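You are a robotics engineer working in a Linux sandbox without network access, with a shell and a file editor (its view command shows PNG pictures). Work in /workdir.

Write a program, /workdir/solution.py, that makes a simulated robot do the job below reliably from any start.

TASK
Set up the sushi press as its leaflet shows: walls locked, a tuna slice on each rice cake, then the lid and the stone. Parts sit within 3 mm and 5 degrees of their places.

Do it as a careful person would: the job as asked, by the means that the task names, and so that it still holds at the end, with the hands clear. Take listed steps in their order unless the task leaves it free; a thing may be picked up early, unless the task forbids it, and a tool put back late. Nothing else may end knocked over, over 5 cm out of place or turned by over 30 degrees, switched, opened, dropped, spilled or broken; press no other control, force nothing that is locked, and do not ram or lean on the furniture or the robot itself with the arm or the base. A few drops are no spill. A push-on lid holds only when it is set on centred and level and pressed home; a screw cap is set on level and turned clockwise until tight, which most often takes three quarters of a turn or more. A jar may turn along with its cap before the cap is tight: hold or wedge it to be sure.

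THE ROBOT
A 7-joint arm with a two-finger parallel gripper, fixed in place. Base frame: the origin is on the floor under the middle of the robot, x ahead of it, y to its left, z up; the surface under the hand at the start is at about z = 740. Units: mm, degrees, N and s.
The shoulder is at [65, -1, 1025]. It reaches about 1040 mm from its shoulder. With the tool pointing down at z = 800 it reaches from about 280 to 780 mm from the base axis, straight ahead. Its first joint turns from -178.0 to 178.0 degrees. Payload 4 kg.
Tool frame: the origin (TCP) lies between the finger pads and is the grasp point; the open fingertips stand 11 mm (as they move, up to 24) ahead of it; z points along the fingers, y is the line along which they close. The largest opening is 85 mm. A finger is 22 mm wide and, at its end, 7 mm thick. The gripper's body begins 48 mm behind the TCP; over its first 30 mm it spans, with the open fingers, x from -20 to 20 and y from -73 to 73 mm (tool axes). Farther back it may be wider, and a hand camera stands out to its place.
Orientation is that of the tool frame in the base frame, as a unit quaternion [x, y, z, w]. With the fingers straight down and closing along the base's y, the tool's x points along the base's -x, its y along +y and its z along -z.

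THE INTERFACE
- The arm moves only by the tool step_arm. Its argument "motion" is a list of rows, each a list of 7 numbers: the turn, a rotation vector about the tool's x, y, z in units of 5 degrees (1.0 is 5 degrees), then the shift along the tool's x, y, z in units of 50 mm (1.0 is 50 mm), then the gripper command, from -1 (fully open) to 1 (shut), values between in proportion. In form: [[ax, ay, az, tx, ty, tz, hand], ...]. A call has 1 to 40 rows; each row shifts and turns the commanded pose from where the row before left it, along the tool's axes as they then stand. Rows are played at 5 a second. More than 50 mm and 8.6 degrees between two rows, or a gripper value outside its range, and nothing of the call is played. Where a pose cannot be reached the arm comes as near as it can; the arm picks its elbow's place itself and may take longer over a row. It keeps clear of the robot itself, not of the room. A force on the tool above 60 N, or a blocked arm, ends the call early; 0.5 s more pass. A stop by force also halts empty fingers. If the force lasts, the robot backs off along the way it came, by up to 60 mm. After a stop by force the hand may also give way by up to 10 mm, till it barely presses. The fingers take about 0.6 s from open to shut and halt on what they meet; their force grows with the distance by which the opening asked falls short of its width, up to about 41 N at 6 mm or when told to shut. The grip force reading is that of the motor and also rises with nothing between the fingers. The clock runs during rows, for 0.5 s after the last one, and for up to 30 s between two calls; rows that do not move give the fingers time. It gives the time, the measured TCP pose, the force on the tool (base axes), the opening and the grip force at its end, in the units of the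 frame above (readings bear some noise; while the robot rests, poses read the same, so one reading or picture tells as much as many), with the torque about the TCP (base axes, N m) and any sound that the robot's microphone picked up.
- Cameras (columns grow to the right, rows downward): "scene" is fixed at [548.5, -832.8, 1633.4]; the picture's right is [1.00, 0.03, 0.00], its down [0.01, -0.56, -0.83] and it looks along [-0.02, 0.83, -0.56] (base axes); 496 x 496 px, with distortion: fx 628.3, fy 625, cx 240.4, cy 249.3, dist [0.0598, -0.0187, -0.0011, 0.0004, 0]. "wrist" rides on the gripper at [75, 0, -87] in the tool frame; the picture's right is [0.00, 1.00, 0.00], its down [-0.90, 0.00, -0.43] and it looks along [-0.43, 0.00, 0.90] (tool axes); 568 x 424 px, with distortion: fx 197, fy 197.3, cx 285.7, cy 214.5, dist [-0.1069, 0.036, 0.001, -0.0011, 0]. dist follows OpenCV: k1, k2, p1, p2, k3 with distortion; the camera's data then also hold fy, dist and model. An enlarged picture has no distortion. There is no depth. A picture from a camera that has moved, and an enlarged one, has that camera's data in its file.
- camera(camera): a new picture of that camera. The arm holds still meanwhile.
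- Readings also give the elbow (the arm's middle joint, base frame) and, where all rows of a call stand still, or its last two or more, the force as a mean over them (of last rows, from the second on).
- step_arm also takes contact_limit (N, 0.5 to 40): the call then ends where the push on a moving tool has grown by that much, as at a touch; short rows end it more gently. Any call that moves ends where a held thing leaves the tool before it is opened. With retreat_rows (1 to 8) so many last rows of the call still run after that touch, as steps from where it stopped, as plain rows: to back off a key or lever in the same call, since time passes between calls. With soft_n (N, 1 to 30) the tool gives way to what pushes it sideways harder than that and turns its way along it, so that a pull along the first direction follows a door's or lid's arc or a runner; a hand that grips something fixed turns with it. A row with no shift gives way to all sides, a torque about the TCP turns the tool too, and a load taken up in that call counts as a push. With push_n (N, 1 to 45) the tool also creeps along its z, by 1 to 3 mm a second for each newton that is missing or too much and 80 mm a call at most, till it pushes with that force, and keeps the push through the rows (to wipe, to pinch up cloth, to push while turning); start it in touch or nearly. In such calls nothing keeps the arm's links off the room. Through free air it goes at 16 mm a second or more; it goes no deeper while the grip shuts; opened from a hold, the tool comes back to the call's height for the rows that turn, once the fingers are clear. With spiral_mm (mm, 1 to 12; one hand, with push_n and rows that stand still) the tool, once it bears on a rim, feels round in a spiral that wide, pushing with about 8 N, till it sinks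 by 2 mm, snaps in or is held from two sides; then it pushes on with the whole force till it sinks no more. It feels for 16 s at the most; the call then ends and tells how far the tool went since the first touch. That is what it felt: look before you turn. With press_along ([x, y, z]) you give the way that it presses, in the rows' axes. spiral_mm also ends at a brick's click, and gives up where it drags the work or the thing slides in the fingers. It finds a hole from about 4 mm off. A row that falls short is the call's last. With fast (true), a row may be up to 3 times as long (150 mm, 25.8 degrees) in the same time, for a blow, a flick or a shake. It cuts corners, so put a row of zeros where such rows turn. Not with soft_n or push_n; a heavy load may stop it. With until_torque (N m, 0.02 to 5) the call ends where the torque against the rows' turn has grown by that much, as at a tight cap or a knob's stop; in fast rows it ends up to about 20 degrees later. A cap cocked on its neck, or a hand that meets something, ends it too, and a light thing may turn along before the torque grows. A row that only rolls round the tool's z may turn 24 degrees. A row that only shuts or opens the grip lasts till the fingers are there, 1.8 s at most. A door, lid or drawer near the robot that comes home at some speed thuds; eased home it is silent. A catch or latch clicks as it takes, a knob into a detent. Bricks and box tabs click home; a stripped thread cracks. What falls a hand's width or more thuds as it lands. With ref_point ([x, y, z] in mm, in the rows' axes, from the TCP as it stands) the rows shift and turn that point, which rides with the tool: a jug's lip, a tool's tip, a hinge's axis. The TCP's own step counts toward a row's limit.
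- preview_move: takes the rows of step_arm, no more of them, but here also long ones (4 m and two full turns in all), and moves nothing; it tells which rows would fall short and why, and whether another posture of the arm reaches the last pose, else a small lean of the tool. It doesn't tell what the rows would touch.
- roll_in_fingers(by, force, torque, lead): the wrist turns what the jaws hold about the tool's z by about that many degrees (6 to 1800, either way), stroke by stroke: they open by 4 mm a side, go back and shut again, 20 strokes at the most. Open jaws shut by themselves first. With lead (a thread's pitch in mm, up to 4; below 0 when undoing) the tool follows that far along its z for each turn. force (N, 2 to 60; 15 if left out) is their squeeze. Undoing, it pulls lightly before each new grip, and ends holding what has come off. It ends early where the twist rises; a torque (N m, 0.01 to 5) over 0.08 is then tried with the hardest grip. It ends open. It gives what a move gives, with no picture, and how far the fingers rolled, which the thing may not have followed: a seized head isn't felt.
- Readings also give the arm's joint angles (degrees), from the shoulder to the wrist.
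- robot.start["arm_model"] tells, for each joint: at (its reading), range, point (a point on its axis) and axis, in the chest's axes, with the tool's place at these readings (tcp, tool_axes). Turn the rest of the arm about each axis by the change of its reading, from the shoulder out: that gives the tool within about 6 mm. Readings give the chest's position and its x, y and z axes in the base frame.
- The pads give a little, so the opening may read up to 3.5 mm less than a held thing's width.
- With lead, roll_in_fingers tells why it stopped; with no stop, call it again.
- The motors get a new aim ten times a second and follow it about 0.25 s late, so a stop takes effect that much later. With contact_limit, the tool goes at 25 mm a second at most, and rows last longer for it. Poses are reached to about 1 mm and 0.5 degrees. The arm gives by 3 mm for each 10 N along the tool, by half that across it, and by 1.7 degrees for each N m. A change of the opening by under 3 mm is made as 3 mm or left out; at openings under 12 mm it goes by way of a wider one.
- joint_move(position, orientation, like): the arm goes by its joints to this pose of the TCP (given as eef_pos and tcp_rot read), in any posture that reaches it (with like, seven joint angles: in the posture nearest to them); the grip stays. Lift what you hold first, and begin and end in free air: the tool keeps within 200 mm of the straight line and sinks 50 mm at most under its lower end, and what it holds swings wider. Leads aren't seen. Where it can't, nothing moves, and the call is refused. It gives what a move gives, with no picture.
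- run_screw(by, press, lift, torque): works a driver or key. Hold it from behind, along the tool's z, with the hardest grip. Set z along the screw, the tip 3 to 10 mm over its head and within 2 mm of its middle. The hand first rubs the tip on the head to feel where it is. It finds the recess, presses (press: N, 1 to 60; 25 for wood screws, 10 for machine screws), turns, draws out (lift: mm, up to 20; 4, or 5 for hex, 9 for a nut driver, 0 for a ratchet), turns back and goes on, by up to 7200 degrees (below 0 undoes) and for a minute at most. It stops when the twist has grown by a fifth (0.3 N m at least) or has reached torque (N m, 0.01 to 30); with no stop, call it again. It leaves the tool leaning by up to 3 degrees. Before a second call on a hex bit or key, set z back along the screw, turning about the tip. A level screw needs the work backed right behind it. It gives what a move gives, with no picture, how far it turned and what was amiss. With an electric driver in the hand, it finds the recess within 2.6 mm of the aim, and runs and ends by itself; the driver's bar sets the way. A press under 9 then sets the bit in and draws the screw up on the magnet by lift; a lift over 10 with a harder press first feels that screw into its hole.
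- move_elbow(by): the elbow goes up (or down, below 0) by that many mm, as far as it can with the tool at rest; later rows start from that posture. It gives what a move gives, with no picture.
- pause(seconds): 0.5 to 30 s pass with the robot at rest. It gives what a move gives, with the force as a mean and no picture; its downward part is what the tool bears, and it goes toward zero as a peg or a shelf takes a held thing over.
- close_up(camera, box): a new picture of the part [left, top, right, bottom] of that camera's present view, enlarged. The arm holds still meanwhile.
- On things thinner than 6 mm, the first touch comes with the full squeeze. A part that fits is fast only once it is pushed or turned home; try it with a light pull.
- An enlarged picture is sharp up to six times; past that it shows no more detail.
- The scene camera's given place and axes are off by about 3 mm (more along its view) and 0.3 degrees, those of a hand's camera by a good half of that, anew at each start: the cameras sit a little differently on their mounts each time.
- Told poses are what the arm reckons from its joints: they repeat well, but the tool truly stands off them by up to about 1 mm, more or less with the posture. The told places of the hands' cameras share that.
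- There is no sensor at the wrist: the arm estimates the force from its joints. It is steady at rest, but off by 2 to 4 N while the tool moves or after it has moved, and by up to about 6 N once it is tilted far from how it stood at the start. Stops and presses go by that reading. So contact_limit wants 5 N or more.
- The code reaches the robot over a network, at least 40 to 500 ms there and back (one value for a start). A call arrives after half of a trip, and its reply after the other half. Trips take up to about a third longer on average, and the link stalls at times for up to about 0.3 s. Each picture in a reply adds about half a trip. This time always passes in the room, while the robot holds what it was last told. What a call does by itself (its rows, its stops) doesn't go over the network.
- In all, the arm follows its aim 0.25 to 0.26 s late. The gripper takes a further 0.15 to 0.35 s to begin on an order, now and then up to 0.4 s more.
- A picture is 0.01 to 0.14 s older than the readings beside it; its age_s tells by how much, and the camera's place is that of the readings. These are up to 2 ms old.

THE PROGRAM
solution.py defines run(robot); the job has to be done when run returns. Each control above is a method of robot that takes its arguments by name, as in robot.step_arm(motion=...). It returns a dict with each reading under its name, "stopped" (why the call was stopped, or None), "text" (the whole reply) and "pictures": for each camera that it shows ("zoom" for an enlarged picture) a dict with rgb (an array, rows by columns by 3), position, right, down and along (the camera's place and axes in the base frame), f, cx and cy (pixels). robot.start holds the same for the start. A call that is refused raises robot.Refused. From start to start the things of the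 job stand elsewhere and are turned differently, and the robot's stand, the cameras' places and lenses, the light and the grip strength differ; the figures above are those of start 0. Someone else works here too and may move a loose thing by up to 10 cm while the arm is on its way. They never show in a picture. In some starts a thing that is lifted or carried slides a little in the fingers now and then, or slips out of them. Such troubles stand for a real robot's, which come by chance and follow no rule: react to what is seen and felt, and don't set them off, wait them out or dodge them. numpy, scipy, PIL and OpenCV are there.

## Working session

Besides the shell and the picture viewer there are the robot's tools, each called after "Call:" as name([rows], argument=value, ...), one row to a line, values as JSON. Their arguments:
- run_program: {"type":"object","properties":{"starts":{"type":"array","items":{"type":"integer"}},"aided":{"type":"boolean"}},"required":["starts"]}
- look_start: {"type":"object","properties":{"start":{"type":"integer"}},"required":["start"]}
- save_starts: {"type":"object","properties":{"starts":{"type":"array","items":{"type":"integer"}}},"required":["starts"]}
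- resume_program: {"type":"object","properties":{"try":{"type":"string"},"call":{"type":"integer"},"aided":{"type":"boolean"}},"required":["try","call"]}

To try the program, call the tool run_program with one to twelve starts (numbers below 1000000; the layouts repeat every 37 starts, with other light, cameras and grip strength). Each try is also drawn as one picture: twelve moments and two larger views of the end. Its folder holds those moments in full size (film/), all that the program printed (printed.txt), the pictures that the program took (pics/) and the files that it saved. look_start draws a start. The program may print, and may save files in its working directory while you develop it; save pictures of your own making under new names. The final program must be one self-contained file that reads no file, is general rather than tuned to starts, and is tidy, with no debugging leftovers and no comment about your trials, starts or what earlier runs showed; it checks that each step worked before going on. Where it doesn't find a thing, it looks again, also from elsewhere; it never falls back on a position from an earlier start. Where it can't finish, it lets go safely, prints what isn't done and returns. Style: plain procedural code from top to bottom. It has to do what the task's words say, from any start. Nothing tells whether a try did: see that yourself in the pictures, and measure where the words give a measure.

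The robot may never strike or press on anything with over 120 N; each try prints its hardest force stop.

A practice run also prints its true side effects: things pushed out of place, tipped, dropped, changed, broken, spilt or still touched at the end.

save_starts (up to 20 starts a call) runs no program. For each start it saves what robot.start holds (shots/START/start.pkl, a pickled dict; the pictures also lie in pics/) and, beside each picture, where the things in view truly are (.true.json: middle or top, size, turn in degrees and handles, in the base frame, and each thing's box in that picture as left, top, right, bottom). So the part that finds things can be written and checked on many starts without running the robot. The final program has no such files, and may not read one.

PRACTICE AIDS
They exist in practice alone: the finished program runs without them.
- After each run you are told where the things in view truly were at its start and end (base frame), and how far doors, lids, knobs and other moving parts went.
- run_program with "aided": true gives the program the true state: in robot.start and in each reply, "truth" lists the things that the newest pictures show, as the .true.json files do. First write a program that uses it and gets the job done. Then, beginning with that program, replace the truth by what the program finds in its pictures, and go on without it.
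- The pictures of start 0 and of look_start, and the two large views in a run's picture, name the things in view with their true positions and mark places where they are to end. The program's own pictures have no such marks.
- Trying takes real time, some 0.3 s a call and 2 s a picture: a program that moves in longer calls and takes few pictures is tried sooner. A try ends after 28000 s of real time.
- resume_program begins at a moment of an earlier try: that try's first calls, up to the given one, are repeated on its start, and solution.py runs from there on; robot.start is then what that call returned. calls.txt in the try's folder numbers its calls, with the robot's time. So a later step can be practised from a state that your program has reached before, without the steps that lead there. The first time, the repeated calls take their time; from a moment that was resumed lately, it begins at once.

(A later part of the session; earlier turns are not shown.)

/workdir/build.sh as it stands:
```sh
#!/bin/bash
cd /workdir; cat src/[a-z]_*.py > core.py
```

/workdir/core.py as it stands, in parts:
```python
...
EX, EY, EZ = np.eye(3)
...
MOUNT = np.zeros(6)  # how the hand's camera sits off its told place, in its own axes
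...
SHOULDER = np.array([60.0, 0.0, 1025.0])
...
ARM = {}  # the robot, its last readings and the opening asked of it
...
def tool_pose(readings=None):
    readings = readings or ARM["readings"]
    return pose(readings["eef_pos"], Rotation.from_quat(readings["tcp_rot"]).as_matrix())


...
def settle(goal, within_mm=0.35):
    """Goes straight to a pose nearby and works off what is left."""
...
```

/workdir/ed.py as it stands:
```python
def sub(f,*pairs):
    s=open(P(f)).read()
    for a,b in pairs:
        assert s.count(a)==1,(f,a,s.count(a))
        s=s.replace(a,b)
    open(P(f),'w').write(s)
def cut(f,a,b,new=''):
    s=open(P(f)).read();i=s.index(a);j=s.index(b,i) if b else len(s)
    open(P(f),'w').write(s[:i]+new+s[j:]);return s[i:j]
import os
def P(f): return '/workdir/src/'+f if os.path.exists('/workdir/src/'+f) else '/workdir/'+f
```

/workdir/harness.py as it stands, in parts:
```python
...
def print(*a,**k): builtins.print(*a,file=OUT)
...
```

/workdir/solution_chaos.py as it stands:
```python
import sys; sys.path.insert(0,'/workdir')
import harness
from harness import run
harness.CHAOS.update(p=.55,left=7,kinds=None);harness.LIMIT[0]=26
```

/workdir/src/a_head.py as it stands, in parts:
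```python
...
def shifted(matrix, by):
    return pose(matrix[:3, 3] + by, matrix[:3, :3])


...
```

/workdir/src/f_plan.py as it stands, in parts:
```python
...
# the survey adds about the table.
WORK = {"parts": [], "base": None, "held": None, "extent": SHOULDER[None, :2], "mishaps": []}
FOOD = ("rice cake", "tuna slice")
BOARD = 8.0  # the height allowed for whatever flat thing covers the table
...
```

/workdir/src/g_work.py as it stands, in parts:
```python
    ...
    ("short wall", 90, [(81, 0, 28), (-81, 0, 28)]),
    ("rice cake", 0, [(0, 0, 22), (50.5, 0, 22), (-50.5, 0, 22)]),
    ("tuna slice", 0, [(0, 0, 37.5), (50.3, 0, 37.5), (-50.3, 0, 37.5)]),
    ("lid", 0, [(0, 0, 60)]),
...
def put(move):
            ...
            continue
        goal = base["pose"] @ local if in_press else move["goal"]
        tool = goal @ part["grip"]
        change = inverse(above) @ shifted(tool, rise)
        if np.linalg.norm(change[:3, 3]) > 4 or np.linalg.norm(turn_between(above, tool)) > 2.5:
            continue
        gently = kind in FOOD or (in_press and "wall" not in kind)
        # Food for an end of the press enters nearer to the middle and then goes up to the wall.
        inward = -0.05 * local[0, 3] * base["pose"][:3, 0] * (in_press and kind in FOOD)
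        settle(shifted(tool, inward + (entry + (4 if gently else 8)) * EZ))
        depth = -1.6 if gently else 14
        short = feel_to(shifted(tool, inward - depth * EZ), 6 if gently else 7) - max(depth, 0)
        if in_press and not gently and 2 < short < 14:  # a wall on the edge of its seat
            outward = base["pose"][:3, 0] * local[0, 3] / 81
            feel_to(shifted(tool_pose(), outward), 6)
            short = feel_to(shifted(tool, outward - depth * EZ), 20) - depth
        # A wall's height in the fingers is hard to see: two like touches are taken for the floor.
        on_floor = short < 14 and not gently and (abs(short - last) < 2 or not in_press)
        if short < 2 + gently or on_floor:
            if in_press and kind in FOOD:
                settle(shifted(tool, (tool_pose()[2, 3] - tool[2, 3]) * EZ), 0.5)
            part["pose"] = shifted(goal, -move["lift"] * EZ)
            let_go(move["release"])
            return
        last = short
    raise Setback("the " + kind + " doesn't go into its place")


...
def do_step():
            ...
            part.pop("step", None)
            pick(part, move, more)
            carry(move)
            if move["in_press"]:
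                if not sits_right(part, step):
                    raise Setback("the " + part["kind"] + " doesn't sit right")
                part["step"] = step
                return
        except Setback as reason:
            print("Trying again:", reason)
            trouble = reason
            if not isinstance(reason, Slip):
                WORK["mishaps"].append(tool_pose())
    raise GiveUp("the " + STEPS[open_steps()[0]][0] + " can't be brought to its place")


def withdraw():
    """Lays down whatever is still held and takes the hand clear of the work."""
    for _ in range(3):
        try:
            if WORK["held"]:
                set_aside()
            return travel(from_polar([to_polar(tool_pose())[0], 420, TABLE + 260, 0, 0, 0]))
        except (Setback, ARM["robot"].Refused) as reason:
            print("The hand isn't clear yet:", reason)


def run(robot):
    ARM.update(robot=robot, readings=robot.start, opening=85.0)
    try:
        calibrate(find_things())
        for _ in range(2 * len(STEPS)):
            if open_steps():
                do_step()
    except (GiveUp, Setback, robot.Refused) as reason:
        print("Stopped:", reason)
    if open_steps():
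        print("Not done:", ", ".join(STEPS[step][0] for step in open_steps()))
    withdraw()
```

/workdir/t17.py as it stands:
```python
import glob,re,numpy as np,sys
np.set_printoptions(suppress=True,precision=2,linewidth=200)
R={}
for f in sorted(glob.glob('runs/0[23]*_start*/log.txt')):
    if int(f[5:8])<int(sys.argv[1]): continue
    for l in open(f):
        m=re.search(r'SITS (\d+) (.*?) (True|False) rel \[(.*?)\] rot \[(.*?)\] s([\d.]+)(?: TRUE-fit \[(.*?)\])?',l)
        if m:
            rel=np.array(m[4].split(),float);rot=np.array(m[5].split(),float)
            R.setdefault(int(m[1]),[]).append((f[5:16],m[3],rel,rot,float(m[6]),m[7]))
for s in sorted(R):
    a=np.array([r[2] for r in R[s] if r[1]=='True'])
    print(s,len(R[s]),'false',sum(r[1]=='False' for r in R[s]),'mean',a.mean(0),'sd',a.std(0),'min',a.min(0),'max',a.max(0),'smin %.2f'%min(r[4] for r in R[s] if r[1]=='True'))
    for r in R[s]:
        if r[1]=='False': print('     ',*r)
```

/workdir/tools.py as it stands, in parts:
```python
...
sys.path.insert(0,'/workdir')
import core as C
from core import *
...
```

```bash
cd /workdir; python3 sm.py 036; grep -n -v -E "^       " runs/036_start112/log.txt | grep -A22 "SITS 4" | cut -c1-230;  grep -n -v -E "^       " runs/036_start112/log.txt | grep -B14 -A12 "NUDGE" | cut -c1-200
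```

```text
036_start112 0:0.7/0 1:1.3/0 2:1.1/0 3:1.1/0 4:1.2/0 5:2.8/1! <rice cake doesn't sit right> NUDGE <rice cake had to be pushed along> held 6:1.5/1 7:1.5/0 8:1.9/0 KICK20.2 9:1.8/1 10:0.8/1 11:0.9/0  real 780 s cpu 56 s, pictures 121, rss 377 MB
036_start113 0:0.9/0 1:0.9/0 2:0.7/0 3:1.0/0 4:1.0/0 5:1.4/0 6:0.8/0 7:0.8/0 <tuna slice isn't where it was> 8:1.4/1 KICK16.8 9:0.9/0 10:0.9/0 11:0.6/0  real 746 s cpu 46 s, pictures 111, rss 382 MB
036_start114 <row 6: held thing left tool> 0:1.7/0 via via 1:0.9/0 <short wall isn't where it was> 2:1.6/0 via via 3:1.4/1 4:0.6/0 <row 5: held thing left tool> 5:0.3/0 6:1.3/0 held 7:1.6/0 8:1.5/1 9:1.0/0 10:1.2/1 11:0.9/0  real 1017 s cpu 134 s, pictures 145, rss 381 MB
036_start115 0:0.4/1 1:1.0/1 2:1.4/0 3:1.0/0 4:0.9/1 5:0.9/0 6:1.6/0 7:1.3/0 8:1.7/0 9:2.1/0 10:1.2/0 11:1.5/0  real 701 s cpu 41 s, pictures 105, rss 380 MB
036_start116 0:0.4/1 1:0.8/1 2:1.5/0 3:0.8/0 4:1.3/1 5:0.6/0 6:2.1/0 <tuna slice isn't where it was> 7:0.9/0 8:0.2/1 9:2.1/1 10:1.2/0 11:0.7/1  real 767 s cpu 44 s, pictures 112, rss 376 MB
036_start117 0:1.2/1 1:0.3/0 2:1.6/1 3:1.1/0 held 4:0.8/0 <rice cake isn't where it was> 5:1.0/0 6:1.6/0 7:1.1/0 8:1.3/0 9:0.9/1 10:1.3/1 11:1.9/0  real 737 s cpu 50 s, pictures 112, rss 382 MB
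80:[ 258.3] SITS 4 rice cake True rel [-0.24 -0.63 22.95] rot [-0.2  -0.24  0.01] s0.87 
81:[ 262.9] inspect rice cake True [625.16 178.17 754.86] yaw 24.48 tilt 0.00 s0.94
82:[ 262.9] plan True cpu 1.3 cost 4.5 lack 0.7 width 47 open 65 release 59 lift 34.9 grip [-0.    0.   18.68] from [ 17. 593. 774.  -0.   0.   7.] to [ 48. 573. 828.   0.   0.  -7.]
83:[ 269.6]   feel short -0.41 side [1.17 0.6  0.42] F [-1.0, 1.9, -0.5] 
84:[ 269.6]   hover [625.07 178.2  754.85] yaw 24.48 tilt 0.00 s0.91  joints [18. 54.  2. 73. -2. 53.  8.]
85:[ 270.8]   opening 48.6 -> 49.0 0.1
86:[ 272.0]   opening 44.4 -> 45.4 0.9
87:[ 275.3]   GRIP rice 44.4 44.6 1.1
88:[ 280.1]   in hand True s0.81  slid(tool) [-1.2  -0.01  3.13] [ 0.04 -0.05 -0.16] w 44.6 f 1.0 joints [47. 46. -1. 74.  1. 60. -8.]
89:[ 280.1]   press True [475.65 390.45 752.09] yaw 131.58 tilt 0.00 s0.84
90:[ 284.8]   feel short 0.05 side [-0.02  0.48 -0.08] F [-1.1, 0.8, -1.2] 
91:[ 287.5]   opening 59.0 -> 59.8 0.0
92:[ 292.6]   press True [475.12 389.75 751.95] yaw 131.62 tilt 0.01 s0.97
93:[ 292.6] SITS 5 rice cake False rel [50.94 -2.59 22.5 ] rot [ -0.16  -0.18 -90.71] s0.91 
94:Trying again: the rice cake doesn't sit right
95:[ 300.9]   press True [475.39 390.04 751.82] yaw 131.71 tilt 0.01 s0.95
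96:[ 300.9] look_near [443.22 429.55 774.46] cpu 4
105:[ 300.9] missing []
106:[ 309.0] inspect rice cake True [443.25 429.8  774.95] yaw 130.76 tilt 0.00 s0.90
107:[ 309.0] plan None cpu 2.8 None
108:[ 309.0] NUDGE rel [51.07 -2.46 23.12] rot [-0.    0.01 -0.95] 
109:[ 318.7]   feel short 0.44 side [-0.55  0.6  -0.66] F [-1.5, 1.9, 1.2] 
110:[ 319.5]   feel short -0.04 side [ 0.03  0.39 -0.36] F [0.0, 2.0, 0.9] 
86:[ 272.0]   opening 44.4 -> 45.4 0.9
87:[ 275.3]   GRIP rice 44.4 44.6 1.1
88:[ 280.1]   in hand True s0.81  slid(tool) [-1.2  -0.01  3.13] [ 0.04 -0.05 -0.16] w 44.6 f 1.0 joints [47. 46. -1. 74.  1. 60. -8.]
89:[ 280.1]   press True [475.65 390.45 752.09] yaw 131.58 tilt 0.00 s0.84
90:[ 284.8]   feel short 0.05 side [-0.02  0.48 -0.08] F [-1.1, 0.8, -1.2] 
91:[ 287.5]   opening 59.0 -> 59.8 0.0
92:[ 292.6]   press True [475.12 389.75 751.95] yaw 131.62 tilt 0.01 s0.97
93:[ 292.6] SITS 5 rice cake False rel [50.94 -2.59 22.5 ] rot [ -0.16  -0.18 -90.71] s0.91 
94:Trying again: the rice cake doesn't sit right
95:[ 300.9]   press True [475.39 390.04 751.82] yaw 131.71 tilt 0.01 s0.95
96:[ 300.9] look_near [443.22 429.55 774.46] cpu 4
105:[ 300.9] missing []
106:[ 309.0] inspect rice cake True [443.25 429.8  774.95] yaw 130.76 tilt 0.00 s0.90
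107:[ 309.0] plan None cpu 2.8 None
108:[ 309.0] NUDGE rel [51.07 -2.46 23.12] rot [-0.    0.01 -0.95] 
109:[ 318.7]   feel short 0.44 side [-0.55  0.6  -0.66] F [-1.5, 1.9, 1.2] 
110:[ 319.5]   feel short -0.04 side [ 0.03  0.39 -0.36] F [0.0, 2.0, 0.9] 
111:Trying again: the rice cake had to be pushed along
112:[ 328.7]   press True [475.2  390.   751.72] yaw 131.70 tilt 0.01 s0.95
113:[ 328.7] look_near [443.25 429.8  774.95] cpu 4
122:[ 328.7] missing []
123:[ 336.0] inspect rice cake True [441.22 428.69 775.05] yaw 41.19 tilt 0.00 s0.91
124:[ 341.4] inspect rice cake True [493.76 118.42 754.77] yaw 114.45 tilt 0.00 s0.95
125:[ 341.4] plan True cpu 1.6 cost 4.5 lack 0.7 width 47 open 65 release 59 lift 35.2 grip [ 0.    0.   18.68] from [ 15. 450. 773.  -0.  -0.   9.] to [ 38. 571. 828.   0.   0.   4.]
126:[ 351.6]   feel short -0.12 side [-0.43 -0.5   0.11] F [-1.2, 0.9, -0.6] 
127:[ 351.6]   hover [494.07 118.5  754.74] yaw 114.47 tilt 0.00 s0.92  joints [ 16.  41.   1. 105.  -1.  34.  10.]
128:[ 352.6]   opening 48.6 -> 49.0 0.0
```

```bash
cd /workdir && cat > /tmp/e.py <<'EOF'
import sys; sys.path.insert(0,'/workdir')
from ed import *
sub('g_work.py',
('(50.5, 0, 22), (-50.5, 0, 22)','(50, 0, 22), (-50, 0, 22)'),
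('(50.3, 0, 37.5), (-50.3, 0, 37.5)','(50, 0, 37.5), (-50, 0, 37.5)'),
('inward = -0.05 * local','inward = -0.04 * local'),
('settle(shifted(tool, (tool_pose()[2, 3] - tool[2, 3]) * EZ), 0.5)','settle(shifted(tool, (tool_pose()[2, 3] - tool[2, 3]) * EZ - inward / 5), 0.5)'),
)
EOF
python3 /tmp/e.py && ./build.sh && python3 -c "import core" && awk 'length>100 {print FILENAME":"FNR": "$0}' src/*.py
```

```text
(no output)
```

Call:
run_program(starts=[118,119,120,121,122,123,124])

```text
start 118: the program ran to its end; ended at 738 s after 581 calls; force stops 0; side effects: none; picture: runs/037_start118/film.png
truly, at the start (base frame, mm): press base middle [462.0, -147.0, 752.0], turned -160.0 degrees; long press wall middle [567.0, 142.0, 772.0], turned -91.0 degrees; short press wall middle [315.0, 215.0, 746.0], turned 87.0 degrees; long press wall middle [522.0, 143.0, 772.0], turned -91.0 degrees; short press wall middle [476.0, 84.0, 772.0], turned -91.0 degrees; rice cake middle [373.0, -365.0, 754.0], turned -80.0 degrees; tuna slice middle [387.0, -444.0, 749.0], turned -80.0 degrees; rice cake middle [443.0, -352.0, 754.0], turned -80.0 degrees; tuna slice middle [458.0, -431.0, 749.0], turned -80.0 degrees; rice cake middle [514.0, -339.0, 754.0], turned -80.0 degrees; tuna slice middle [528.0, -418.0, 749.0], turned -80.0 degrees; press lid middle [398.0, 182.0, 765.0], turned -91.0 degrees; press stone middle [360.0, 22.0, 769.0], turned 130.0 degrees; sushi plate middle [451.0, -391.0, 744.0], turned -80.0 degrees
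truly, at the end (base frame, mm): press base middle [462.0, -147.0, 752.0], turned -160.0 degrees; long press wall middle [473.0, -177.0, 780.0], turned -160.0 degrees; short press wall middle [385.0, -175.0, 780.0], turned 110.0 degrees; long press wall middle [451.0, -117.0, 780.0], turned -160.0 degrees; short press wall middle [538.0, -119.0, 780.0], turned 110.0 degrees; rice cake middle [508.0, -131.0, 774.0], turned 20.0 degrees; press lid middle [462.0, -148.0, 812.0], turned -160.0 degrees; press stone middle [463.0, -147.0, 833.0], turned -160.0 degrees; draining board middle [467.0, 144.0, 747.0], turned -91.0 degrees; sushi plate middle [451.0, -391.0, 744.0], turned -80.0 degrees; box leaflet middle [842.0, 40.0, 873.0], turned -90.0 degrees
[191] Trying again: stopped in row 5: the held thing left the tool; the commanded pose is now th
[262] Trying again: the short wall isn't where it was

start 119: the program ran to its end; ended at 528 s after 487 calls; force stops 0; side effects: none; picture: runs/037_start119/film.png
truly, at the start (base frame, mm): press base middle [460.0, 248.0, 752.0], turned -119.0 degrees; long press wall middle [383.0, 535.0, 772.0], turned -38.0 degrees; short press wall middle [228.0, 546.0, 770.0], turned -18.0 degrees; long press wall middle [356.0, 499.0, 772.0], turned -38.0 degrees; short press wall middle [376.0, 427.0, 772.0], turned -38.0 degrees; rice cake middle [572.0, 59.0, 754.0], turned -45.0 degrees; tuna slice middle [628.0, 2.0, 749.0], turned -45.0 degrees; rice cake middle [623.0, 110.0, 754.0], turned -45.0 degrees; tuna slice middle [680.0, 53.0, 749.0], turned -45.0 degrees; rice cake middle [675.0, 160.0, 754.0], turned -45.0 degrees; tuna slice middle [731.0, 104.0, 749.0], turned -45.0 degrees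; press lid middle [186.0, 398.0, 765.0], turned 125.0 degrees; press stone middle [346.0, 348.0, 770.0], turned 52.0 degrees; sushi plate middle [652.0, 81.0, 744.0], turned -45.0 degrees
truly, at the end (base frame, mm): press base middle [460.0, 248.0, 752.0], turned -119.0 degrees; long press wall middle [488.0, 231.0, 780.0], turned -119.0 degrees; short press wall middle [421.0, 176.0, 780.0], turned -29.0 degrees; long press wall middle [432.0, 263.0, 780.0], turned -119.0 degrees; short press wall middle [500.0, 318.0, 780.0], turned -29.0 degrees; press lid middle [461.0, 247.0, 812.0], turned 61.0 degrees; press stone middle [459.0, 247.0, 833.0], turned 61.0 degrees; draining board middle [322.0, 455.0, 747.0], turned -38.0 degrees; sushi plate middle [652.0, 81.0, 744.0], turned -45.0 degrees

start 120: the program ran to its end; ended at 640 s after 553 calls; force stops 0; side effects: none; picture: runs/037_start120/film.png
truly, at the start (base frame, mm): press base middle [547.0, 377.0, 752.0], turned 8.0 degrees; long press wall middle [395.0, 592.0, 772.0], turned -47.0 degrees; short press wall middle [198.0, 618.0, 750.0], turned 86.0 degrees; long press wall middle [362.0, 562.0, 772.0], turned -47.0 degrees; short press wall middle [370.0, 487.0, 772.0], turned -47.0 degrees; rice cake middle [577.0, 153.0, 754.0], turned -51.0 degrees; tuna slice middle [628.0, 90.0, 749.0], turned -51.0 degrees; rice cake middle [633.0, 198.0, 754.0], turned -51.0 degrees; tuna slice middle [684.0, 136.0, 749.0], turned -51.0 degrees; rice cake middle [689.0, 243.0, 754.0], turned -51.0 degrees; tuna slice middle [739.0, 181.0, 749.0], turned -51.0 degrees; press lid middle [155.0, 540.0, 764.0], turned -45.0 degrees; press stone middle [316.0, 389.0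, 770.0], turned 16.0 degrees; draining board middle [321.0, 524.0, 747.0], turned -47.0 degrees; sushi plate middle [658.0, 167.0, 744.0], turned -51.0 degrees
truly, at the end (base frame, mm): press base middle [547.0, 378.0, 752.0], turned 8.0 degrees; long press wall middle [542.0, 410.0, 780.0], turned -172.0 degrees; short press wall middle [466.0, 367.0, 780.0], turned -82.0 degrees; long press wall middle [551.0, 346.0, 780.0], turned -172.0 degrees; short press wall middle [627.0, 389.0, 780.0], turned -82.0 degrees; tuna slice middle [495.0, 370.0, 789.0], turned -83.0 degrees; press lid middle [547.0, 377.0, 812.0], turned 8.0 degrees; press stone middle [547.0, 377.0, 833.0], turned 8.0 degrees; sushi plate middle [658.0, 167.0, 744.0], turned -51.0 degrees; draining board middle [321.0, 524.0, 747.0], turned -47.0 degrees
[254] Trying again: the short wall isn't where it was

start 121: the program ran to its end; ended at 614 s after 544 calls; force stops 0; side effects: none; picture: runs/037_start121/film.png
truly, at the start (base frame, mm): press base middle [577.0, 331.0, 752.0], turned 157.0 degrees; long press wall middle [446.0, 583.0, 772.0], turned -51.0 degrees; short press wall middle [338.0, 572.0, 772.0], turned -51.0 degrees; long press wall middle [411.0, 554.0, 772.0], turned -51.0 degrees; short press wall middle [414.0, 480.0, 772.0], turned -51.0 degrees; rice cake middle [666.0, 143.0, 754.0], turned -52.0 degrees; tuna slice middle [716.0, 80.0, 749.0], turned -52.0 degrees; rice cake middle [723.0, 188.0, 754.0], turned -52.0 degrees; tuna slice middle [772.0, 125.0, 749.0], turned -52.0 degrees; rice cake middle [779.0, 232.0, 754.0], turned -52.0 degrees; tuna slice middle [829.0, 169.0, 749.0], turned -52.0 degrees; press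 lid middle [257.0, 515.0, 765.0], turned -155.0 degrees; press stone middle [368.0, 410.0, 770.0], turned 39.0 degrees
truly, at the end (base frame, mm): press base middle [577.0, 330.0, 752.0], turned 156.0 degrees; long press wall middle [590.0, 360.0, 780.0], turned 156.0 degrees; short press wall middle [651.0, 297.0, 780.0], turned -114.0 degrees; long press wall middle [564.0, 301.0, 780.0], turned 156.0 degrees; short press wall middle [503.0, 364.0, 780.0], turned -114.0 degrees; tuna slice middle [622.0, 309.0, 789.0], turned -24.0 degrees; press lid middle [577.0, 332.0, 812.0], turned 156.0 degrees; press stone middle [577.0, 331.0, 833.0], turned -24.0 degrees; sushi plate middle [748.0, 156.0, 744.0], turned -52.0 degrees; draining board middle [368.0, 519.0, 747.0], turned -51.0 degrees
[430] Trying again: the tuna slice isn't where it was
[527] Trying again: stopped in row 4: the held thing left the tool; the commanded pose is now th

start 122: the program ran to its end; ended at 536 s after 496 calls; force stops 0; side effects: none; picture: runs/037_start122/film.png
truly, at the start (base frame, mm): press base middle [613.0, 255.0, 752.0], turned 110.0 degrees; long press wall middle [454.0, 506.0, 772.0], turned -45.0 degrees; short press wall middle [248.0, 498.0, 764.0], turned -143.0 degrees; long press wall middle [342.0, 530.0, 772.0], turned -45.0 degrees; short press wall middle [432.0, 400.0, 772.0], turned -45.0 degrees; rice cake middle [664.0, 8.0, 754.0], turned -36.0 degrees; tuna slice middle [729.0, -38.0, 749.0], turned -36.0 degrees; rice cake middle [706.0, 67.0, 754.0], turned -36.0 degrees; tuna slice middle [771.0, 20.0, 749.0], turned -36.0 degrees; rice cake middle [748.0, 125.0, 754.0], turned -36.0 degrees; tuna slice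 middle [813.0, 79.0, 749.0], turned -36.0 degrees; press lid middle [283.0, 395.0, 765.0], turned -135.0 degrees; press stone middle [406.0, 311.0, 770.0], turned -4.0 degrees; draining board middle [383.0, 436.0, 747.0], turned -45.0 degrees; sushi plate middle [739.0, 44.0, 744.0], turned -36.0 degrees
truly, at the end (base frame, mm): press base middle [614.0, 255.0, 752.0], turned 110.0 degrees; long press wall middle [584.0, 245.0, 780.0], turned -70.0 degrees; short press wall middle [641.0, 179.0, 780.0], turned -160.0 degrees; long press wall middle [644.0, 266.0, 780.0], turned -70.0 degrees; short press wall middle [586.0, 332.0, 780.0], turned 20.0 degrees; tuna slice middle [596.0, 304.0, 789.0], turned 20.0 degrees; press lid middle [614.0, 256.0, 812.0], turned 110.0 degrees; press stone middle [614.0, 256.0, 833.0], turned 110.0 degrees; draining board middle [383.0, 436.0, 747.0], turned -45.0 degrees
[383] Trying again: the tuna slice isn't where it was

start 123: the program ran to its end; ended at 496 s after 469 calls; force stops 0; side effects: none; picture: runs/037_start123/film.png
truly, at the start (base frame, mm): press base middle [438.0, 283.0, 752.0], turned -149.0 degrees; long press wall middle [352.0, 542.0, 772.0], turned -49.0 degrees; short press wall middle [171.0, 372.0, 764.0], turned -47.0 degrees; long press wall middle [318.0, 512.0, 772.0], turned -49.0 degrees; short press wall middle [323.0, 437.0, 772.0], turned -49.0 degrees; rice cake middle [532.0, 131.0, 754.0], turned -59.0 degrees; tuna slice middle [573.0, 62.0, 749.0], turned -59.0 degrees; rice cake middle [594.0, 168.0, 754.0], turned -59.0 degrees; tuna slice middle [635.0, 99.0, 749.0], turned -59.0 degrees; rice cake middle [656.0, 205.0, 754.0], turned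 -59.0 degrees; tuna slice middle [697.0, 136.0, 749.0], turned -59.0 degrees; press lid middle [142.0, 540.0, 763.0], turned 138.0 degrees; press stone middle [312.0, 332.0, 767.0], turned 40.0 degrees; draining board middle [276.0, 476.0, 747.0], turned -49.0 degrees; grinder nut middle [48.0, 699.0, 893.0], turned -45.0 degrees; grinder head middle [48.0, 699.0, 865.0], turned -45.0 degrees
truly, at the end (base frame, mm): press base middle [438.0, 283.0, 752.0], turned -149.0 degrees; long press wall middle [454.0, 255.0, 780.0], turned -150.0 degrees; short press wall middle [368.0, 242.0, 780.0], turned -59.0 degrees; long press wall middle [422.0, 311.0, 780.0], turned -149.0 degrees; short press wall middle [508.0, 324.0, 780.0], turned -60.0 degrees; press lid middle [438.0, 283.0, 812.0], turned 31.0 degrees; press stone middle [437.0, 282.0, 833.0], turned 31.0 degrees; draining board middle [276.0, 477.0, 747.0], turned -49.0 degrees; sushi plate middle [614.0, 133.0, 744.0], turned -59.0 degrees

start 124: the program ran to its end; ended at 546 s after 494 calls; force stops 0; side effects: none; picture: runs/037_start124/film.png
truly, at the start (base frame, mm): press base middle [520.0, 383.0, 752.0], turned 161.0 degrees; long press wall middle [361.0, 650.0, 772.0], turned -40.0 degrees; short press wall middle [257.0, 620.0, 772.0], turned -40.0 degrees; long press wall middle [332.0, 616.0, 772.0], turned -40.0 degrees; short press wall middle [349.0, 542.0, 772.0], turned -40.0 degrees; rice cake middle [597.0, 162.0, 754.0], turned -49.0 degrees; tuna slice middle [649.0, 102.0, 749.0], turned -49.0 degrees; rice cake middle [651.0, 209.0, 754.0], turned -49.0 degrees; tuna slice middle [704.0, 149.0, 749.0], turned -49.0 degrees; rice cake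 middle [706.0, 256.0, 754.0], turned -49.0 degrees; tuna slice middle [758.0, 196.0, 749.0], turned -49.0 degrees; press lid middle [198.0, 607.0, 765.0], turned 142.0 degrees; press stone middle [257.0, 438.0, 770.0], turned 86.0 degrees; draining board middle [297.0, 574.0, 747.0], turned -40.0 degrees
truly, at the end (base frame, mm): press base middle [520.0, 383.0, 752.0], turned 161.0 degrees; long press wall middle [530.0, 413.0, 780.0], turned 161.0 degrees; short press wall middle [597.0, 356.0, 780.0], turned -109.0 degrees; long press wall middle [510.0, 352.0, 780.0], turned 161.0 degrees; short press wall middle [443.0, 408.0, 780.0], turned -109.0 degrees; tuna slice middle [471.0, 397.0, 789.0], turned -18.0 degrees; rice cake middle [519.0, 383.0, 774.0], turned 71.0 degrees; tuna slice middle [519.0, 382.0, 789.0], turned 72.0 degrees; rice cake middle [568.0, 368.0, 774.0], turned -19.0 degrees; press lid middle [520.0, 384.0, 812.0], turned 161.0 degrees; press stone middle [519.0, 383.0, 833.0], turned -18.0 degrees; draining board middle [297.0, 574.0, 747.0], turned -40.0 degrees; sushi plate middle [678.0, 179.0, 744.0], turned -49.0 degrees
```

```bash
cd /workdir; python3 sm.py 037; grep -E "SITS [4-9]" runs/037_start120/log.txt | cut -c1-140; python3 t17.py 35
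```

```text
037_start118 0:0.7/0 1:1.1/0 <row 5: held thing left tool> 2:1.6/0 via <short wall isn't where it was> via via J 3:1.1/0 4:0.9/1 5:1.7/0 6:1.0/0 7:1.2/0 8:2.3/1 9:1.4/1 10:1.2/0 11:1.5/0  real 886 s cpu 59 s, pictures 126, rss 385 MB
037_start119 0:1.4/0 1:0.9/0 2:1.4/0 3:1.0/0 4:1.4/1 5:0.7/0 6:0.9/0 7:1.1/0 8:0.9/0 KICK15.6 9:0.9/0 10:2.0/1 11:1.3/0  real 706 s cpu 44 s, pictures 105, rss 383 MB
037_start120 0:0.6/0 1:0.7/0 2:0.9/0 via J via <short wall isn't where it was> via 3:1.4/0 4:0.9/0 5:0.6/0 6:0.6/1 7:0.9/0 8:1.6/0 9:1.9/1 10:0.9/0 11:0.9/0  real 820 s cpu 52 s, pictures 122, rss 379 MB
037_start121 0:0.9/0 1:1.3/0 2:1.5/1 3:1.7/1 4:1.1/0 5:1.1/0 6:1.4/0 7:1.8/0 <tuna slice isn't where it was> 8:1.7/2 9:1.4/1 <row 4: held thing left tool> 10:1.4/0 11:0.9/0  real 809 s cpu 50 s, pictures 123, rss 385 MB
037_start122 0:1.3/0 1:0.7/0 2:1.1/0 3:1.6/0 4:0.6/0 5:0.9/1 6:1.1/0 7:0.9/1 <tuna slice isn't where it was> 8:1.3/0 9:1.2/1 10:1.2/1 11:0.8/0  real 720 s cpu 46 s, pictures 112, rss 381 MB
037_start123 0:0.7/1 1:1.1/1 2:0.5/0 3:1.3/0 4:0.9/1 5:1.5/1 6:0.4/0 7:1.2/1 8:0.9/1 9:1.2/0 10:0.2/1 11:1.1/0  real 683 s cpu 43 s, pictures 104, rss 384 MB
037_start124 0:0.9/0 1:1.1/0 2:1.3/1 3:1.6/0 4:1.2/0 held 5:1.7/0 KICK9.8 6:1.0/0 7:1.1/0 8:2.2/1 KICK19.0 9:1.6/1 10:1.4/0 11:0.9/1  real 737 s cpu 43 s, pictures 105, rss 383 MB
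[ 369.1] SITS 4 rice cake True rel [-0.49 -0.31 22.72] rot [-0.15 -0.23 89.9 ] s0.80 
[ 410.0] SITS 5 rice cake True rel [50.4  -0.1  22.44] rot [ 0.02 -0.12 -0.06] s0.85 
[ 449.8] SITS 6 rice cake True rel [-50.42  -0.35  22.18] rot [-0.05  0.22 -0.5 ] s0.81 
[ 488.0] SITS 7 tuna slice True rel [ 0.17  0.08 38.41] rot [ 0.12  0.36 90.29] s0.98 
[ 523.6] SITS 8 tuna slice True rel [49.8   0.92 38.8 ] rot [-0.01 -0.15  0.13] s0.98 
[ 564.6] SITS 9 tuna slice True rel [-51.77   0.18  38.2 ] rot [ 0.07 -0.16 -0.5 ] s0.98 
0 25 false 0 mean [-0.04 32.12 28.73] sd [0.41 0.35 0.49] min [-0.77 31.56 27.33] max [ 0.76 33.34 29.61] smin 0.70
1 25 false 0 mean [  0.06 -31.98  28.72] sd [0.6  0.3  0.34] min [ -1.45 -32.64  27.72] max [  1.23 -31.42  29.15] smin 0.87
2 25 false 0 mean [81.39 -0.01 28.86] sd [0.26 0.62 0.34] min [80.8  -0.78 28.21] max [82.04  1.12 29.51] smin 0.90
3 25 false 0 mean [-81.53   0.18  28.82] sd [0.4  0.51 0.32] min [-82.41  -0.78  27.81] max [-80.75   0.9   29.47] smin 0.63
4 24 false 0 mean [-0.   -0.09 22.77] sd [0.41 0.77 0.64] min [-1.18 -1.3  21.61] max [ 0.82  2.3  24.41] smin 0.77
5 24 false 1 mean [49.84 -0.28 22.61] sd [0.74 0.46 0.5 ] min [48.47 -1.33 21.81] max [51.01  0.59 24.35] smin 0.76
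      036_start11 False [50.94 -2.59 22.5 ] [ -0.16  -0.18 -90.71] 0.91 None
6 22 false 0 mean [-50.62  -0.15  22.47] sd [0.58 0.69 0.38] min [-51.95  -1.17  21.33] max [-49.32   1.57  23.  ] smin 0.74
7 21 false 0 mean [ 0.    0.   38.35] sd [0.45 0.59 0.29] min [-0.99 -1.19 37.89] max [ 0.75  1.   38.8 ] smin 0.97
8 21 false 0 mean [50.15  0.02 38.35] sd [0.98 0.83 0.32] min [47.98 -1.51 37.53] max [51.96  1.87 38.8 ] smin 0.97
9 21 false 0 mean [-50.38  -0.1   38.17] sd [0.99 0.73 0.37] min [-52.03  -1.36  37.42] max [-48.02   2.29  38.77] smin 0.97
10 21 false 0 mean [-0.07 -0.47 60.4 ] sd [0.4  0.8  0.39] min [-0.8  -1.84 59.66] max [ 0.77  1.13 61.16] smin 0.83
11 21 false 0 mean [ 0.02  0.06 82.3 ] sd [0.54 0.4  0.35] min [-1.   -0.69 81.49] max [ 1.13  0.88 83.28] smin 0.90
```

```bash
cd /workdir && cat > /tmp/e.py <<'EOF'
import sys; sys.path.insert(0,'/workdir')
from ed import *
sub('g_work.py',
(' * EZ - inward / 5), 0.5)',' * EZ), 0.5)'),
('''        except Setback as reason:
            print("Trying again:", reason)
''','''        except (Setback, ARM["robot"].Refused) as reason:
            print("Trying again:", reason)
'''),
('''    ARM.update(robot=robot, readings=robot.start, opening=85.0)
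''','''    ARM.update(robot=robot, readings=robot.start, opening=85.0)
    WORK.update(parts=[], base=None, held=None, extent=SHOULDER[None, :2], mishaps=[])
    MOUNT[:] = 0
'''),
)
sub('f_plan.py',
('''WORK = {"parts": [], "base": None, "held": None, "extent": SHOULDER[None, :2], "mishaps": []}
''','''WORK = {}
'''))
EOF
python3 /tmp/e.py && ./build.sh && python3 -c "import core" && cp solution_chaos.py solution.py; sed -i 's/^import core as C$/import core as C\nC.WORK.update(parts=[],base=None,held=None,extent=C.SHOULDER[None,:2],mishaps=[])/' tools.py; head -5 tools.py
```

```text
import pickle,json,sys,os,numpy as np,cv2
sys.path.insert(0,'/workdir')
import core as C
C.WORK.update(parts=[],base=None,held=None,extent=C.SHOULDER[None,:2],mishaps=[])
from core import *
```

Call:
run_program(starts=[125,126,127,128,129])

```text
start 125: the program ran to its end; ended at 1445 s after 1024 calls; force stops 0; side effects: none; picture: runs/038_start125/film.png
truly, at the start (base frame, mm): press base middle [581.0, 332.0, 752.0], turned -139.0 degrees; long press wall middle [453.0, 539.0, 772.0], turned -44.0 degrees; short press wall middle [347.0, 515.0, 772.0], turned -44.0 degrees; long press wall middle [422.0, 507.0, 772.0], turned -44.0 degrees; short press wall middle [434.0, 433.0, 772.0], turned -44.0 degrees; rice cake middle [670.0, 78.0, 754.0], turned -53.0 degrees; tuna slice middle [718.0, 15.0, 749.0], turned -53.0 degrees; rice cake middle [727.0, 122.0, 754.0], turned -53.0 degrees; tuna slice middle [776.0, 59.0, 749.0], turned -53.0 degrees; rice cake middle [784.0, 166.0, 754.0], turned -53.0 degrees; tuna slice middle [833.0, 103.0, 749.0], turned -53.0 degrees; press lid middle [265.0, 467.0, 765.0], turned 145.0 degrees; press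 stone middle [397.0, 357.0, 770.0], turned 46.0 degrees; sushi plate middle [751.0, 91.0, 744.0], turned -53.0 degrees
truly, at the end (base frame, mm): press base middle [582.0, 332.0, 752.0], turned -139.0 degrees; long press wall middle [560.0, 356.0, 780.0], turned -139.0 degrees; short press wall middle [643.0, 386.0, 780.0], turned 131.0 degrees; long press wall middle [602.0, 308.0, 780.0], turned -139.0 degrees; short press wall middle [520.0, 279.0, 780.0], turned -49.0 degrees; press lid middle [582.0, 332.0, 812.0], turned 41.0 degrees; press stone middle [582.0, 333.0, 833.0], turned 41.0 degrees; draining board middle [463.0, 569.0, 747.0], turned -46.0 degrees; sushi plate middle [751.0, 91.0, 744.0], turned -53.0 degrees
[117] Trying again: the held thing left the tool
[311] Trying again: the held thing left the tool
[390] Trying again: the held thing left the tool
[476] Trying again: the short wall had to be drawn clear
[541] Trying again: the short wall had to be drawn clear
[587] Trying again: the short wall isn't where it was
[622] Trying again: the short wall had to be drawn clear
[763] Trying again: the held thing left the tool
[966] Trying again: the held thing left the tool
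[1054] Trying again: the held thing left the tool
[1142] Trying again: the held thing left the tool
[1322] Trying again: the tuna slice doesn't sit right
[1352] Trying again: the tuna slice had to be pushed along

start 126: the program ran to its end; ended at 1623 s after 968 calls; force stops 0; side effects: none; picture: runs/038_start126/film.png
truly, at the start (base frame, mm): press base middle [481.0, 345.0, 752.0], turned -53.0 degrees; long press wall middle [337.0, 607.0, 772.0], turned -50.0 degrees; short press wall middle [225.0, 480.0, 772.0], turned -148.0 degrees; long press wall middle [303.0, 578.0, 772.0], turned -50.0 degrees; short press wall middle [307.0, 503.0, 772.0], turned -50.0 degrees; rice cake middle [568.0, 164.0, 754.0], turned -41.0 degrees; tuna slice middle [628.0, 111.0, 749.0], turned -41.0 degrees; rice cake middle [616.0, 218.0, 754.0], turned -41.0 degrees; tuna slice middle [676.0, 165.0, 749.0], turned -41.0 degrees; rice cake middle [664.0, 272.0, 754.0], turned -41.0 degrees; tuna slice middle [724.0, 219.0, 749.0], turned -41.0 degrees; press lid middle [131.0, 588.0, 765.0], turned -87.0 degrees; press stone middle [289.0, 420.0, 770.0], turned -7.0 degrees; draining board middle [260.0, 542.0, 747.0], turned -50.0 degrees; grinder nut middle [48.0, 769.0, 893.0], turned -45.0 degrees; grinder head middle [48.0, 769.0, 865.0], turned -45.0 degrees
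truly, at the end (base frame, mm): press base middle [459.0, 294.0, 752.0], turned 179.0 degrees; long press wall middle [459.0, 262.0, 780.0], turned -1.0 degrees; short press wall middle [314.0, 323.0, 746.0], turned -85.0 degrees; long press wall middle [429.0, 431.0, 840.0], turned -150.0 degrees; short press wall middle [419.0, 426.0, 756.0], turned 30.0 degrees; rice cake middle [540.0, 525.0, 750.0], turned -30.0 degrees; tuna slice middle [625.0, 96.0, 749.0], turned -51.0 degrees; rice cake middle [623.0, 204.0, 754.0], turned -50.0 degrees; tuna slice middle [679.0, 144.0, 749.0], turned -48.0 degrees; rice cake middle [677.0, 252.0, 754.0], turned -48.0 degrees; tuna slice middle [732.0, 193.0, 749.0], turned -49.0 degrees; press lid middle [131.0, 588.0, 765.0], turned -87.0 degrees; press stone middle [287.0, 420.0, 770.0], turned -9.0 degrees; draining board middle [260.0, 542.0, 747.0], turned -50.0 degrees; grinder nut middle [48.0, 769.0, 893.0], turned -45.0 degrees; grinder head middle [48.0, 769.0, 865.0], turned -45.0 degrees
[115] Trying again: the held thing left the tool
[290] Trying again: the held thing left the tool
[383] Trying again: the held thing left the tool
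[424] Trying again: the short wall had to be drawn clear
[436] The long wall has left its place
[475] Trying again: the arm doesn't get to its pose
[483] Trying again: the held thing left the tool
[507] The short wall has left its place
[507] The long wall has left its place
[714] Trying again: the held thing left the tool
[792] Trying again: the long wall isn't where it was
[832] Trying again: the long wall had to be drawn clear
[996] Trying again: the long wall isn't where it was
[1062] Trying again: the long wall had to be drawn clear
[1117] Trying again: the long wall isn't where it was
[1176] Trying again: the long wall isn't where it was
[1270] Trying again: the long wall isn't where it was
[1612] Stopped: no loose long wall is to be seen
[1612] Not done: long wall, short wall, short wall, rice cake, rice cake, rice cake, tuna slice,

start 127: the program ran to its end; ended at 910 s after 665 calls; force stops 0; side effects: none; picture: runs/038_start127/film.png
truly, at the start (base frame, mm): press base middle [569.0, 356.0, 752.0], turned -48.0 degrees; long press wall middle [423.0, 575.0, 772.0], turned -42.0 degrees; short press wall middle [318.0, 547.0, 772.0], turned -42.0 degrees; long press wall middle [393.0, 541.0, 772.0], turned -42.0 degrees; short press wall middle [408.0, 468.0, 772.0], turned -42.0 degrees; rice cake middle [635.0, 173.0, 754.0], turned -45.0 degrees; tuna slice middle [692.0, 117.0, 749.0], turned -45.0 degrees; rice cake middle [686.0, 224.0, 754.0], turned -45.0 degrees; tuna slice middle [743.0, 168.0, 749.0], turned -45.0 degrees; rice cake middle [737.0, 275.0, 754.0], turned -45.0 degrees; tuna slice middle [793.0, 219.0, 749.0], turned -45.0 degrees; press lid middle [274.0, 448.0, 765.0], turned 133.0 degrees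; press stone middle [399.0, 353.0, 769.0], turned -80.0 degrees; sushi plate middle [714.0, 196.0, 744.0], turned -45.0 degrees
truly, at the end (base frame, mm): press base middle [570.0, 356.0, 752.0], turned -48.0 degrees; long press wall middle [594.0, 379.0, 780.0], turned 132.0 degrees; short press wall middle [515.0, 417.0, 780.0], turned -137.0 degrees; long press wall middle [546.0, 335.0, 780.0], turned 132.0 degrees; short press wall middle [625.0, 297.0, 780.0], turned -138.0 degrees; rice cake middle [603.0, 319.0, 774.0], turned -47.0 degrees; press lid middle [571.0, 357.0, 812.0], turned 132.0 degrees; press stone middle [568.0, 358.0, 834.0], turned -47.0 degrees; sushi plate middle [714.0, 196.0, 744.0], turned -45.0 degrees; draining board middle [357.0, 500.0, 747.0], turned -42.0 degrees
[211] Trying again: the held thing left the tool
[296] Trying again: the held thing left the tool
[611] Trying again: the held thing left the tool
[811] Trying again: the held thing left the tool

start 128: the program ran to its end; ended at 2090 s after 1166 calls; force stops 0; side effects: press rice0 broken; picture: runs/038_start128/film.png
truly, at the start (base frame, mm): press base middle [480.0, 386.0, 752.0], turned -167.0 degrees; long press wall middle [341.0, 614.0, 772.0], turned -52.0 degrees; short press wall middle [234.0, 606.0, 772.0], turned -52.0 degrees; long press wall middle [306.0, 587.0, 772.0], turned -52.0 degrees; short press wall middle [308.0, 512.0, 772.0], turned -52.0 degrees; rice cake middle [569.0, 187.0, 754.0], turned -39.0 degrees; tuna slice middle [631.0, 136.0, 749.0], turned -39.0 degrees; rice cake middle [614.0, 243.0, 754.0], turned -39.0 degrees; tuna slice middle [676.0, 192.0, 749.0], turned -39.0 degrees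; rice cake middle [659.0, 298.0, 754.0], turned -39.0 degrees; tuna slice middle [722.0, 248.0, 749.0], turned -39.0 degrees; press lid middle [173.0, 542.0, 765.0], turned 165.0 degrees; press stone middle [260.0, 442.0, 770.0], turned 38.0 degrees; sushi plate middle [645.0, 217.0, 744.0], turned -39.0 degrees; draining board middle [263.0, 553.0, 747.0], turned -52.0 degrees
truly, at the end (base frame, mm): press base middle [473.0, 385.0, 752.0], turned -167.0 degrees; long press wall middle [465.0, 416.0, 780.0], turned -167.0 degrees; short press wall middle [394.0, 366.0, 780.0], turned -77.0 degrees; long press wall middle [479.0, 353.0, 780.0], turned 13.0 degrees; short press wall middle [552.0, 402.0, 780.0], turned -77.0 degrees; rice cake middle [431.0, 372.0, 774.0], turned -77.0 degrees; tuna slice middle [631.0, 136.0, 749.0], turned -39.0 degrees; rice cake middle [523.0, 396.0, 774.0], turned -77.0 degrees; tuna slice middle [676.0, 192.0, 749.0], turned -39.0 degrees; rice cake middle [477.0, 386.0, 773.0], turned 13.0 degrees; tuna slice middle [722.0, 248.0, 749.0], turned -39.0 degrees; press lid middle [171.0, 541.0, 765.0], turned 164.0 degrees; press stone middle [260.0, 444.0, 770.0], turned 38.0 degrees; sushi plate middle [645.0, 217.0, 744.0], turned -39.0 degrees
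[158] Trying again: the held thing left the tool
[386] Trying again: stopped in row 4: the held thing left the tool; the commanded pose is now th
[486] Trying again: the short wall doesn't sit right
[532] Trying again: the held thing left the tool
[630] Trying again: the short wall doesn't show in the fingers
[687] Trying again: the short wall isn't where it was
[734] Trying again: the short wall isn't where it was
[780] Trying again: the short wall isn't where it was
[792] The long wall has left its place
[792] The short wall has left its place
[1015] Trying again: the short wall isn't where it was
[1063] Trying again: the short wall isn't where it was
[1196] Trying again: the short wall isn't where it was
[1245] Trying again: the short wall isn't where it was
[1294] Trying again: the short wall isn't where it was
[1479] Trying again: the held thing left the tool
[1532] Trying again: the rice cake had to be pushed along
[1543] The short wall has left its place
[1648] Trying again: the rice cake had to be pushed along
[1696] Trying again: the rice cake isn't where it was
[1708] The long wall has left its place
[1910] Trying again: the rice cake had to be pushed along
[2045] Trying again: the long wall isn't where it was
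[2057] Stopped: harness limit
[2057] Not done: long wall, short wall, rice cake, tuna slice, tuna slice, tuna slice, lid, stone

start 129: the program ran to its end; ended at 1122 s after 866 calls; force stops 0; side effects: none; picture: runs/038_start129/film.png
truly, at the start (base frame, mm): press base middle [623.0, 290.0, 752.0], turned -60.0 degrees; long press wall middle [472.0, 519.0, 772.0], turned -43.0 degrees; short press wall middle [332.0, 584.0, 764.0], turned 32.0 degrees; long press wall middle [441.0, 486.0, 772.0], turned -43.0 degrees; short press wall middle [454.0, 412.0, 772.0], turned -43.0 degrees; rice cake middle [682.0, 34.0, 754.0], turned -33.0 degrees; tuna slice middle [749.0, -10.0, 749.0], turned -33.0 degrees; rice cake middle [721.0, 95.0, 754.0], turned -33.0 degrees; tuna slice middle [788.0, 50.0, 749.0], turned -33.0 degrees; rice cake middle [761.0, 155.0, 754.0], turned -33.0 degrees; tuna slice middle [828.0, 111.0, 749.0], turned -33.0 degrees; press lid middle [304.0, 389.0, 765.0], turned 166.0 degrees; press stone middle [400.0, 298.0, 770.0], turned -160.0 degrees
truly, at the end (base frame, mm): press base middle [625.0, 291.0, 752.0], turned -60.0 degrees; long press wall middle [653.0, 307.0, 780.0], turned 120.0 degrees; short press wall middle [665.0, 220.0, 780.0], turned 30.0 degrees; long press wall middle [597.0, 275.0, 780.0], turned -60.0 degrees; short press wall middle [585.0, 362.0, 780.0], turned -150.0 degrees; rice cake middle [601.0, 334.0, 774.0], turned -60.0 degrees; tuna slice middle [600.0, 334.0, 789.0], turned 120.0 degrees; press lid middle [626.0, 291.0, 812.0], turned 119.0 degrees; press stone middle [626.0, 290.0, 833.0], turned -60.0 degrees; draining board middle [400.0, 442.0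, 747.0], turned -44.0 degrees
[110] Trying again: the held thing left the tool
[325] Trying again: stopped in row 5: the held thing left the tool; the commanded pose is now th
[452] Trying again: the held thing left the tool
[627] Trying again: the held thing left the tool
[756] Trying again: the held thing left the tool
[892] Trying again: the tuna slice doesn't show in the fingers
[1065] Trying again: the held thing left the tool
```

```bash
cd /workdir; python3 sm.py 038_start12[68]; grep -n -v -E "^       " runs/038_start126/log.txt | awk -F'[][]' '$2>370 && $2<512 || /Trying|The /' | cut -c1-210 | sed -n 3,60p
```

```text
038_start126 DROP <held thing left tool> via via 0:1.3/0 DROP <held thing left tool> 2:1.2/0 DROP <held thing left tool> DRAG <short wall had to be drawn clear> <The long wall has left its place> <arm doesn't get to its pose> held DROP <held thing left tool> J <The short wall has left its place> <The long wall has left its place> via DROP <held thing left tool> via <long wall isn't where it was> via DRAG <long wall had to be drawn clear> via via J 0:1.2/0 <long wall isn't where it was> via DRAG <long wall had to be drawn clear> via <long wall isn't where it was> via <long wall isn't where it was> via J <long wall isn't where it was> <Stopped: no loose long wall is to be seen> <Not done: long wall, short wall, short wal>  real 2577 s cpu 1220 s, pictures 248, rss 684 MB
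038_start128 0:0.6/1 DROP <held thing left tool> via via 1:0.9/1 DROP held <row 4: held thing left tool> 2:1.3/0! <short wall doesn't sit right> DROP <held thing left tool> via via <short wall doesn't show in fingers> <short wall isn't where it was> <short wall isn't where it was> <short wall isn't where it was> <The long wall has left its place> <The short wall has left its place> <short wall isn't where it was> <short wall isn't where it was> <short wall isn't where it was> <short wall isn't where it was> <short wall isn't where it was> 3:1.1/0 4:0.7/0 5:0.8/0 DROP <held thing left tool> NUDGE <rice cake had to be pushed along> <The short wall has left its place> NUDGE <rice cake had to be pushed along> <rice cake isn't where it was> <The long wall has left its place> NUDGE <rice cake had to be pushed along> <long wall isn't where it was> <Stopped: harness limit> <Not done: long wall, short wall, rice cake>  real 2993 s cpu 1266 s, pictures 309, rss 709 MB
112:[ 373.3]   feel short -0.30 side [-0.21  0.7   0.3 ] F [-1.3, 1.1, -1.6] 
113:[ 373.3]   hover [224.79 480.51 773.4 ] yaw 32.03 tilt 0.01 s0.94  joints [ 69.  43.  -3.  92.   3.  44. -41.]
114:[ 374.7]   opening 0 -> 12.2 41.7
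115:[ 379.5] CHAOS drop short wall [141.41  47.93  96.15]
116:[ 381.6]   opening 20.2 -> 20.8 0.0
117:[ 382.9]   opening 0.0 -> 0.0 33.2
118:[ 382.9] STILL False
119:Trying again: the held thing left the tool
120:[ 382.9] STILL False
121:[ 384.3]   opening 14.0 -> 14.1 0.1
122:[ 396.9]   press True [480.58 346.19 751.8 ] yaw 126.86 tilt 0.01 s0.93
123:[ 396.9] look_near [358.46 428.78 848.1 ] cpu 4
134:[ 396.9] missing []
135:[ 405.4] inspect short wall True [348.66 402.85 756.08] yaw 78.46 tilt 67.74 s0.91
136:[ 405.4] plan None cpu 3.0 None
137:[ 405.4] WAYOUT [-20.01 -97.98   0.  ]
138:[ 416.5]   feel short 10.73 side [  0.     0.24 -10.73] F [0.0, 0.2, 0.3] stopped in row 5: the force on the tool changed by as much as was asked; the commanded pose now lies on the row's line, as far along
139:[ 424.1] DRAG
140:Trying again: the short wall had to be drawn clear
141:[ 435.7]   press True [482.2  343.52 751.8 ] yaw 128.84 tilt 0.01 s0.78
142:The long wall has left its place
143:[ 435.7] look_near [328.65 304.88 756.08] cpu 7
155:[ 435.7] missing []
156:[ 447.8] inspect long wall True [460.47 319.53 781.16] yaw 128.62 tilt 0.00 s0.94
157:[ 447.8] plan True cpu 0.0 cost 2.9 lack 0.7 width 12 open 30 release 24 lift 0.0 grip [-0.   0.  26.5] from [ 39. 512. 808.   0.  -0. -90.] to [ 39. 512. 806.  -0.  -0.  90.]
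158:[ 459.1]   feel short 0.59 side [ 0.69 -0.16 -0.59] F [0.2, 1.0, 0.2] 
159:[ 459.1]   hover [460.69 319.03 781.11] yaw 128.53 tilt 0.01 s0.94  joints [ 48.  43.  15.  92. -14.  48. -78.]
160:[ 460.6]   opening 0 -> 12.2 41.7
161:Trying again: the arm doesn't get to its pose
162:[ 475.4]   in hand True s0.91  slid(tool) [-0.07 -0.01  0.03] [ 0.01  0.28 -0.15] w 12.2 f 41.8 joints [  77.   87.  110.   92.  -86.  109. -175.]
163:[ 475.4] STILL True
164:[ 475.4]   falls short [ 27. 408. 816.   0.   0. -69.]
165:[ 479.6] CHAOS drop long wall [ -0.42  35.65 148.89]
166:[ 481.2]   opening 20.2 -> 20.8 0.1
167:[ 482.7]   opening 0.0 -> 0.0 34.0
168:Trying again: the held thing left the tool
169:[ 482.7] STILL False
170:[ 484.3]   opening 14.0 -> 14.1 0.1
171:[ 486.3]   falls short [ 28. 399. 975.   0.  -0.   0.]
172:[ 487.8]   from [  74.   77.  117.   84.  -78.  118. -176.]
173:[ 497.6] BYJOINTS [  28.  430. 1119.    0.   -0.    0.] [28. 16.  0. 74. -0. 90.  0.] None
174:[ 506.9]   press False [482.2  343.52 751.8 ] yaw 128.84 tilt 0.01 s0.21
175:The short wall has left its place
176:The long wall has left its place
177:[ 506.9] look_near [454.56 320.91 900.38] cpu 97
190:[ 506.9] missing ['short wall']
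248:Trying again: the held thing left the tool
283:Trying again: the long wall isn't where it was
305:Trying again: the long wall had to be drawn clear
353:Trying again: the long wall isn't where it was
374:Trying again: the long wall had to be drawn clear
392:Trying again: the long wall isn't where it was
410:Trying again: the long wall isn't where it was
437:Trying again: the long wall isn't where it was
```

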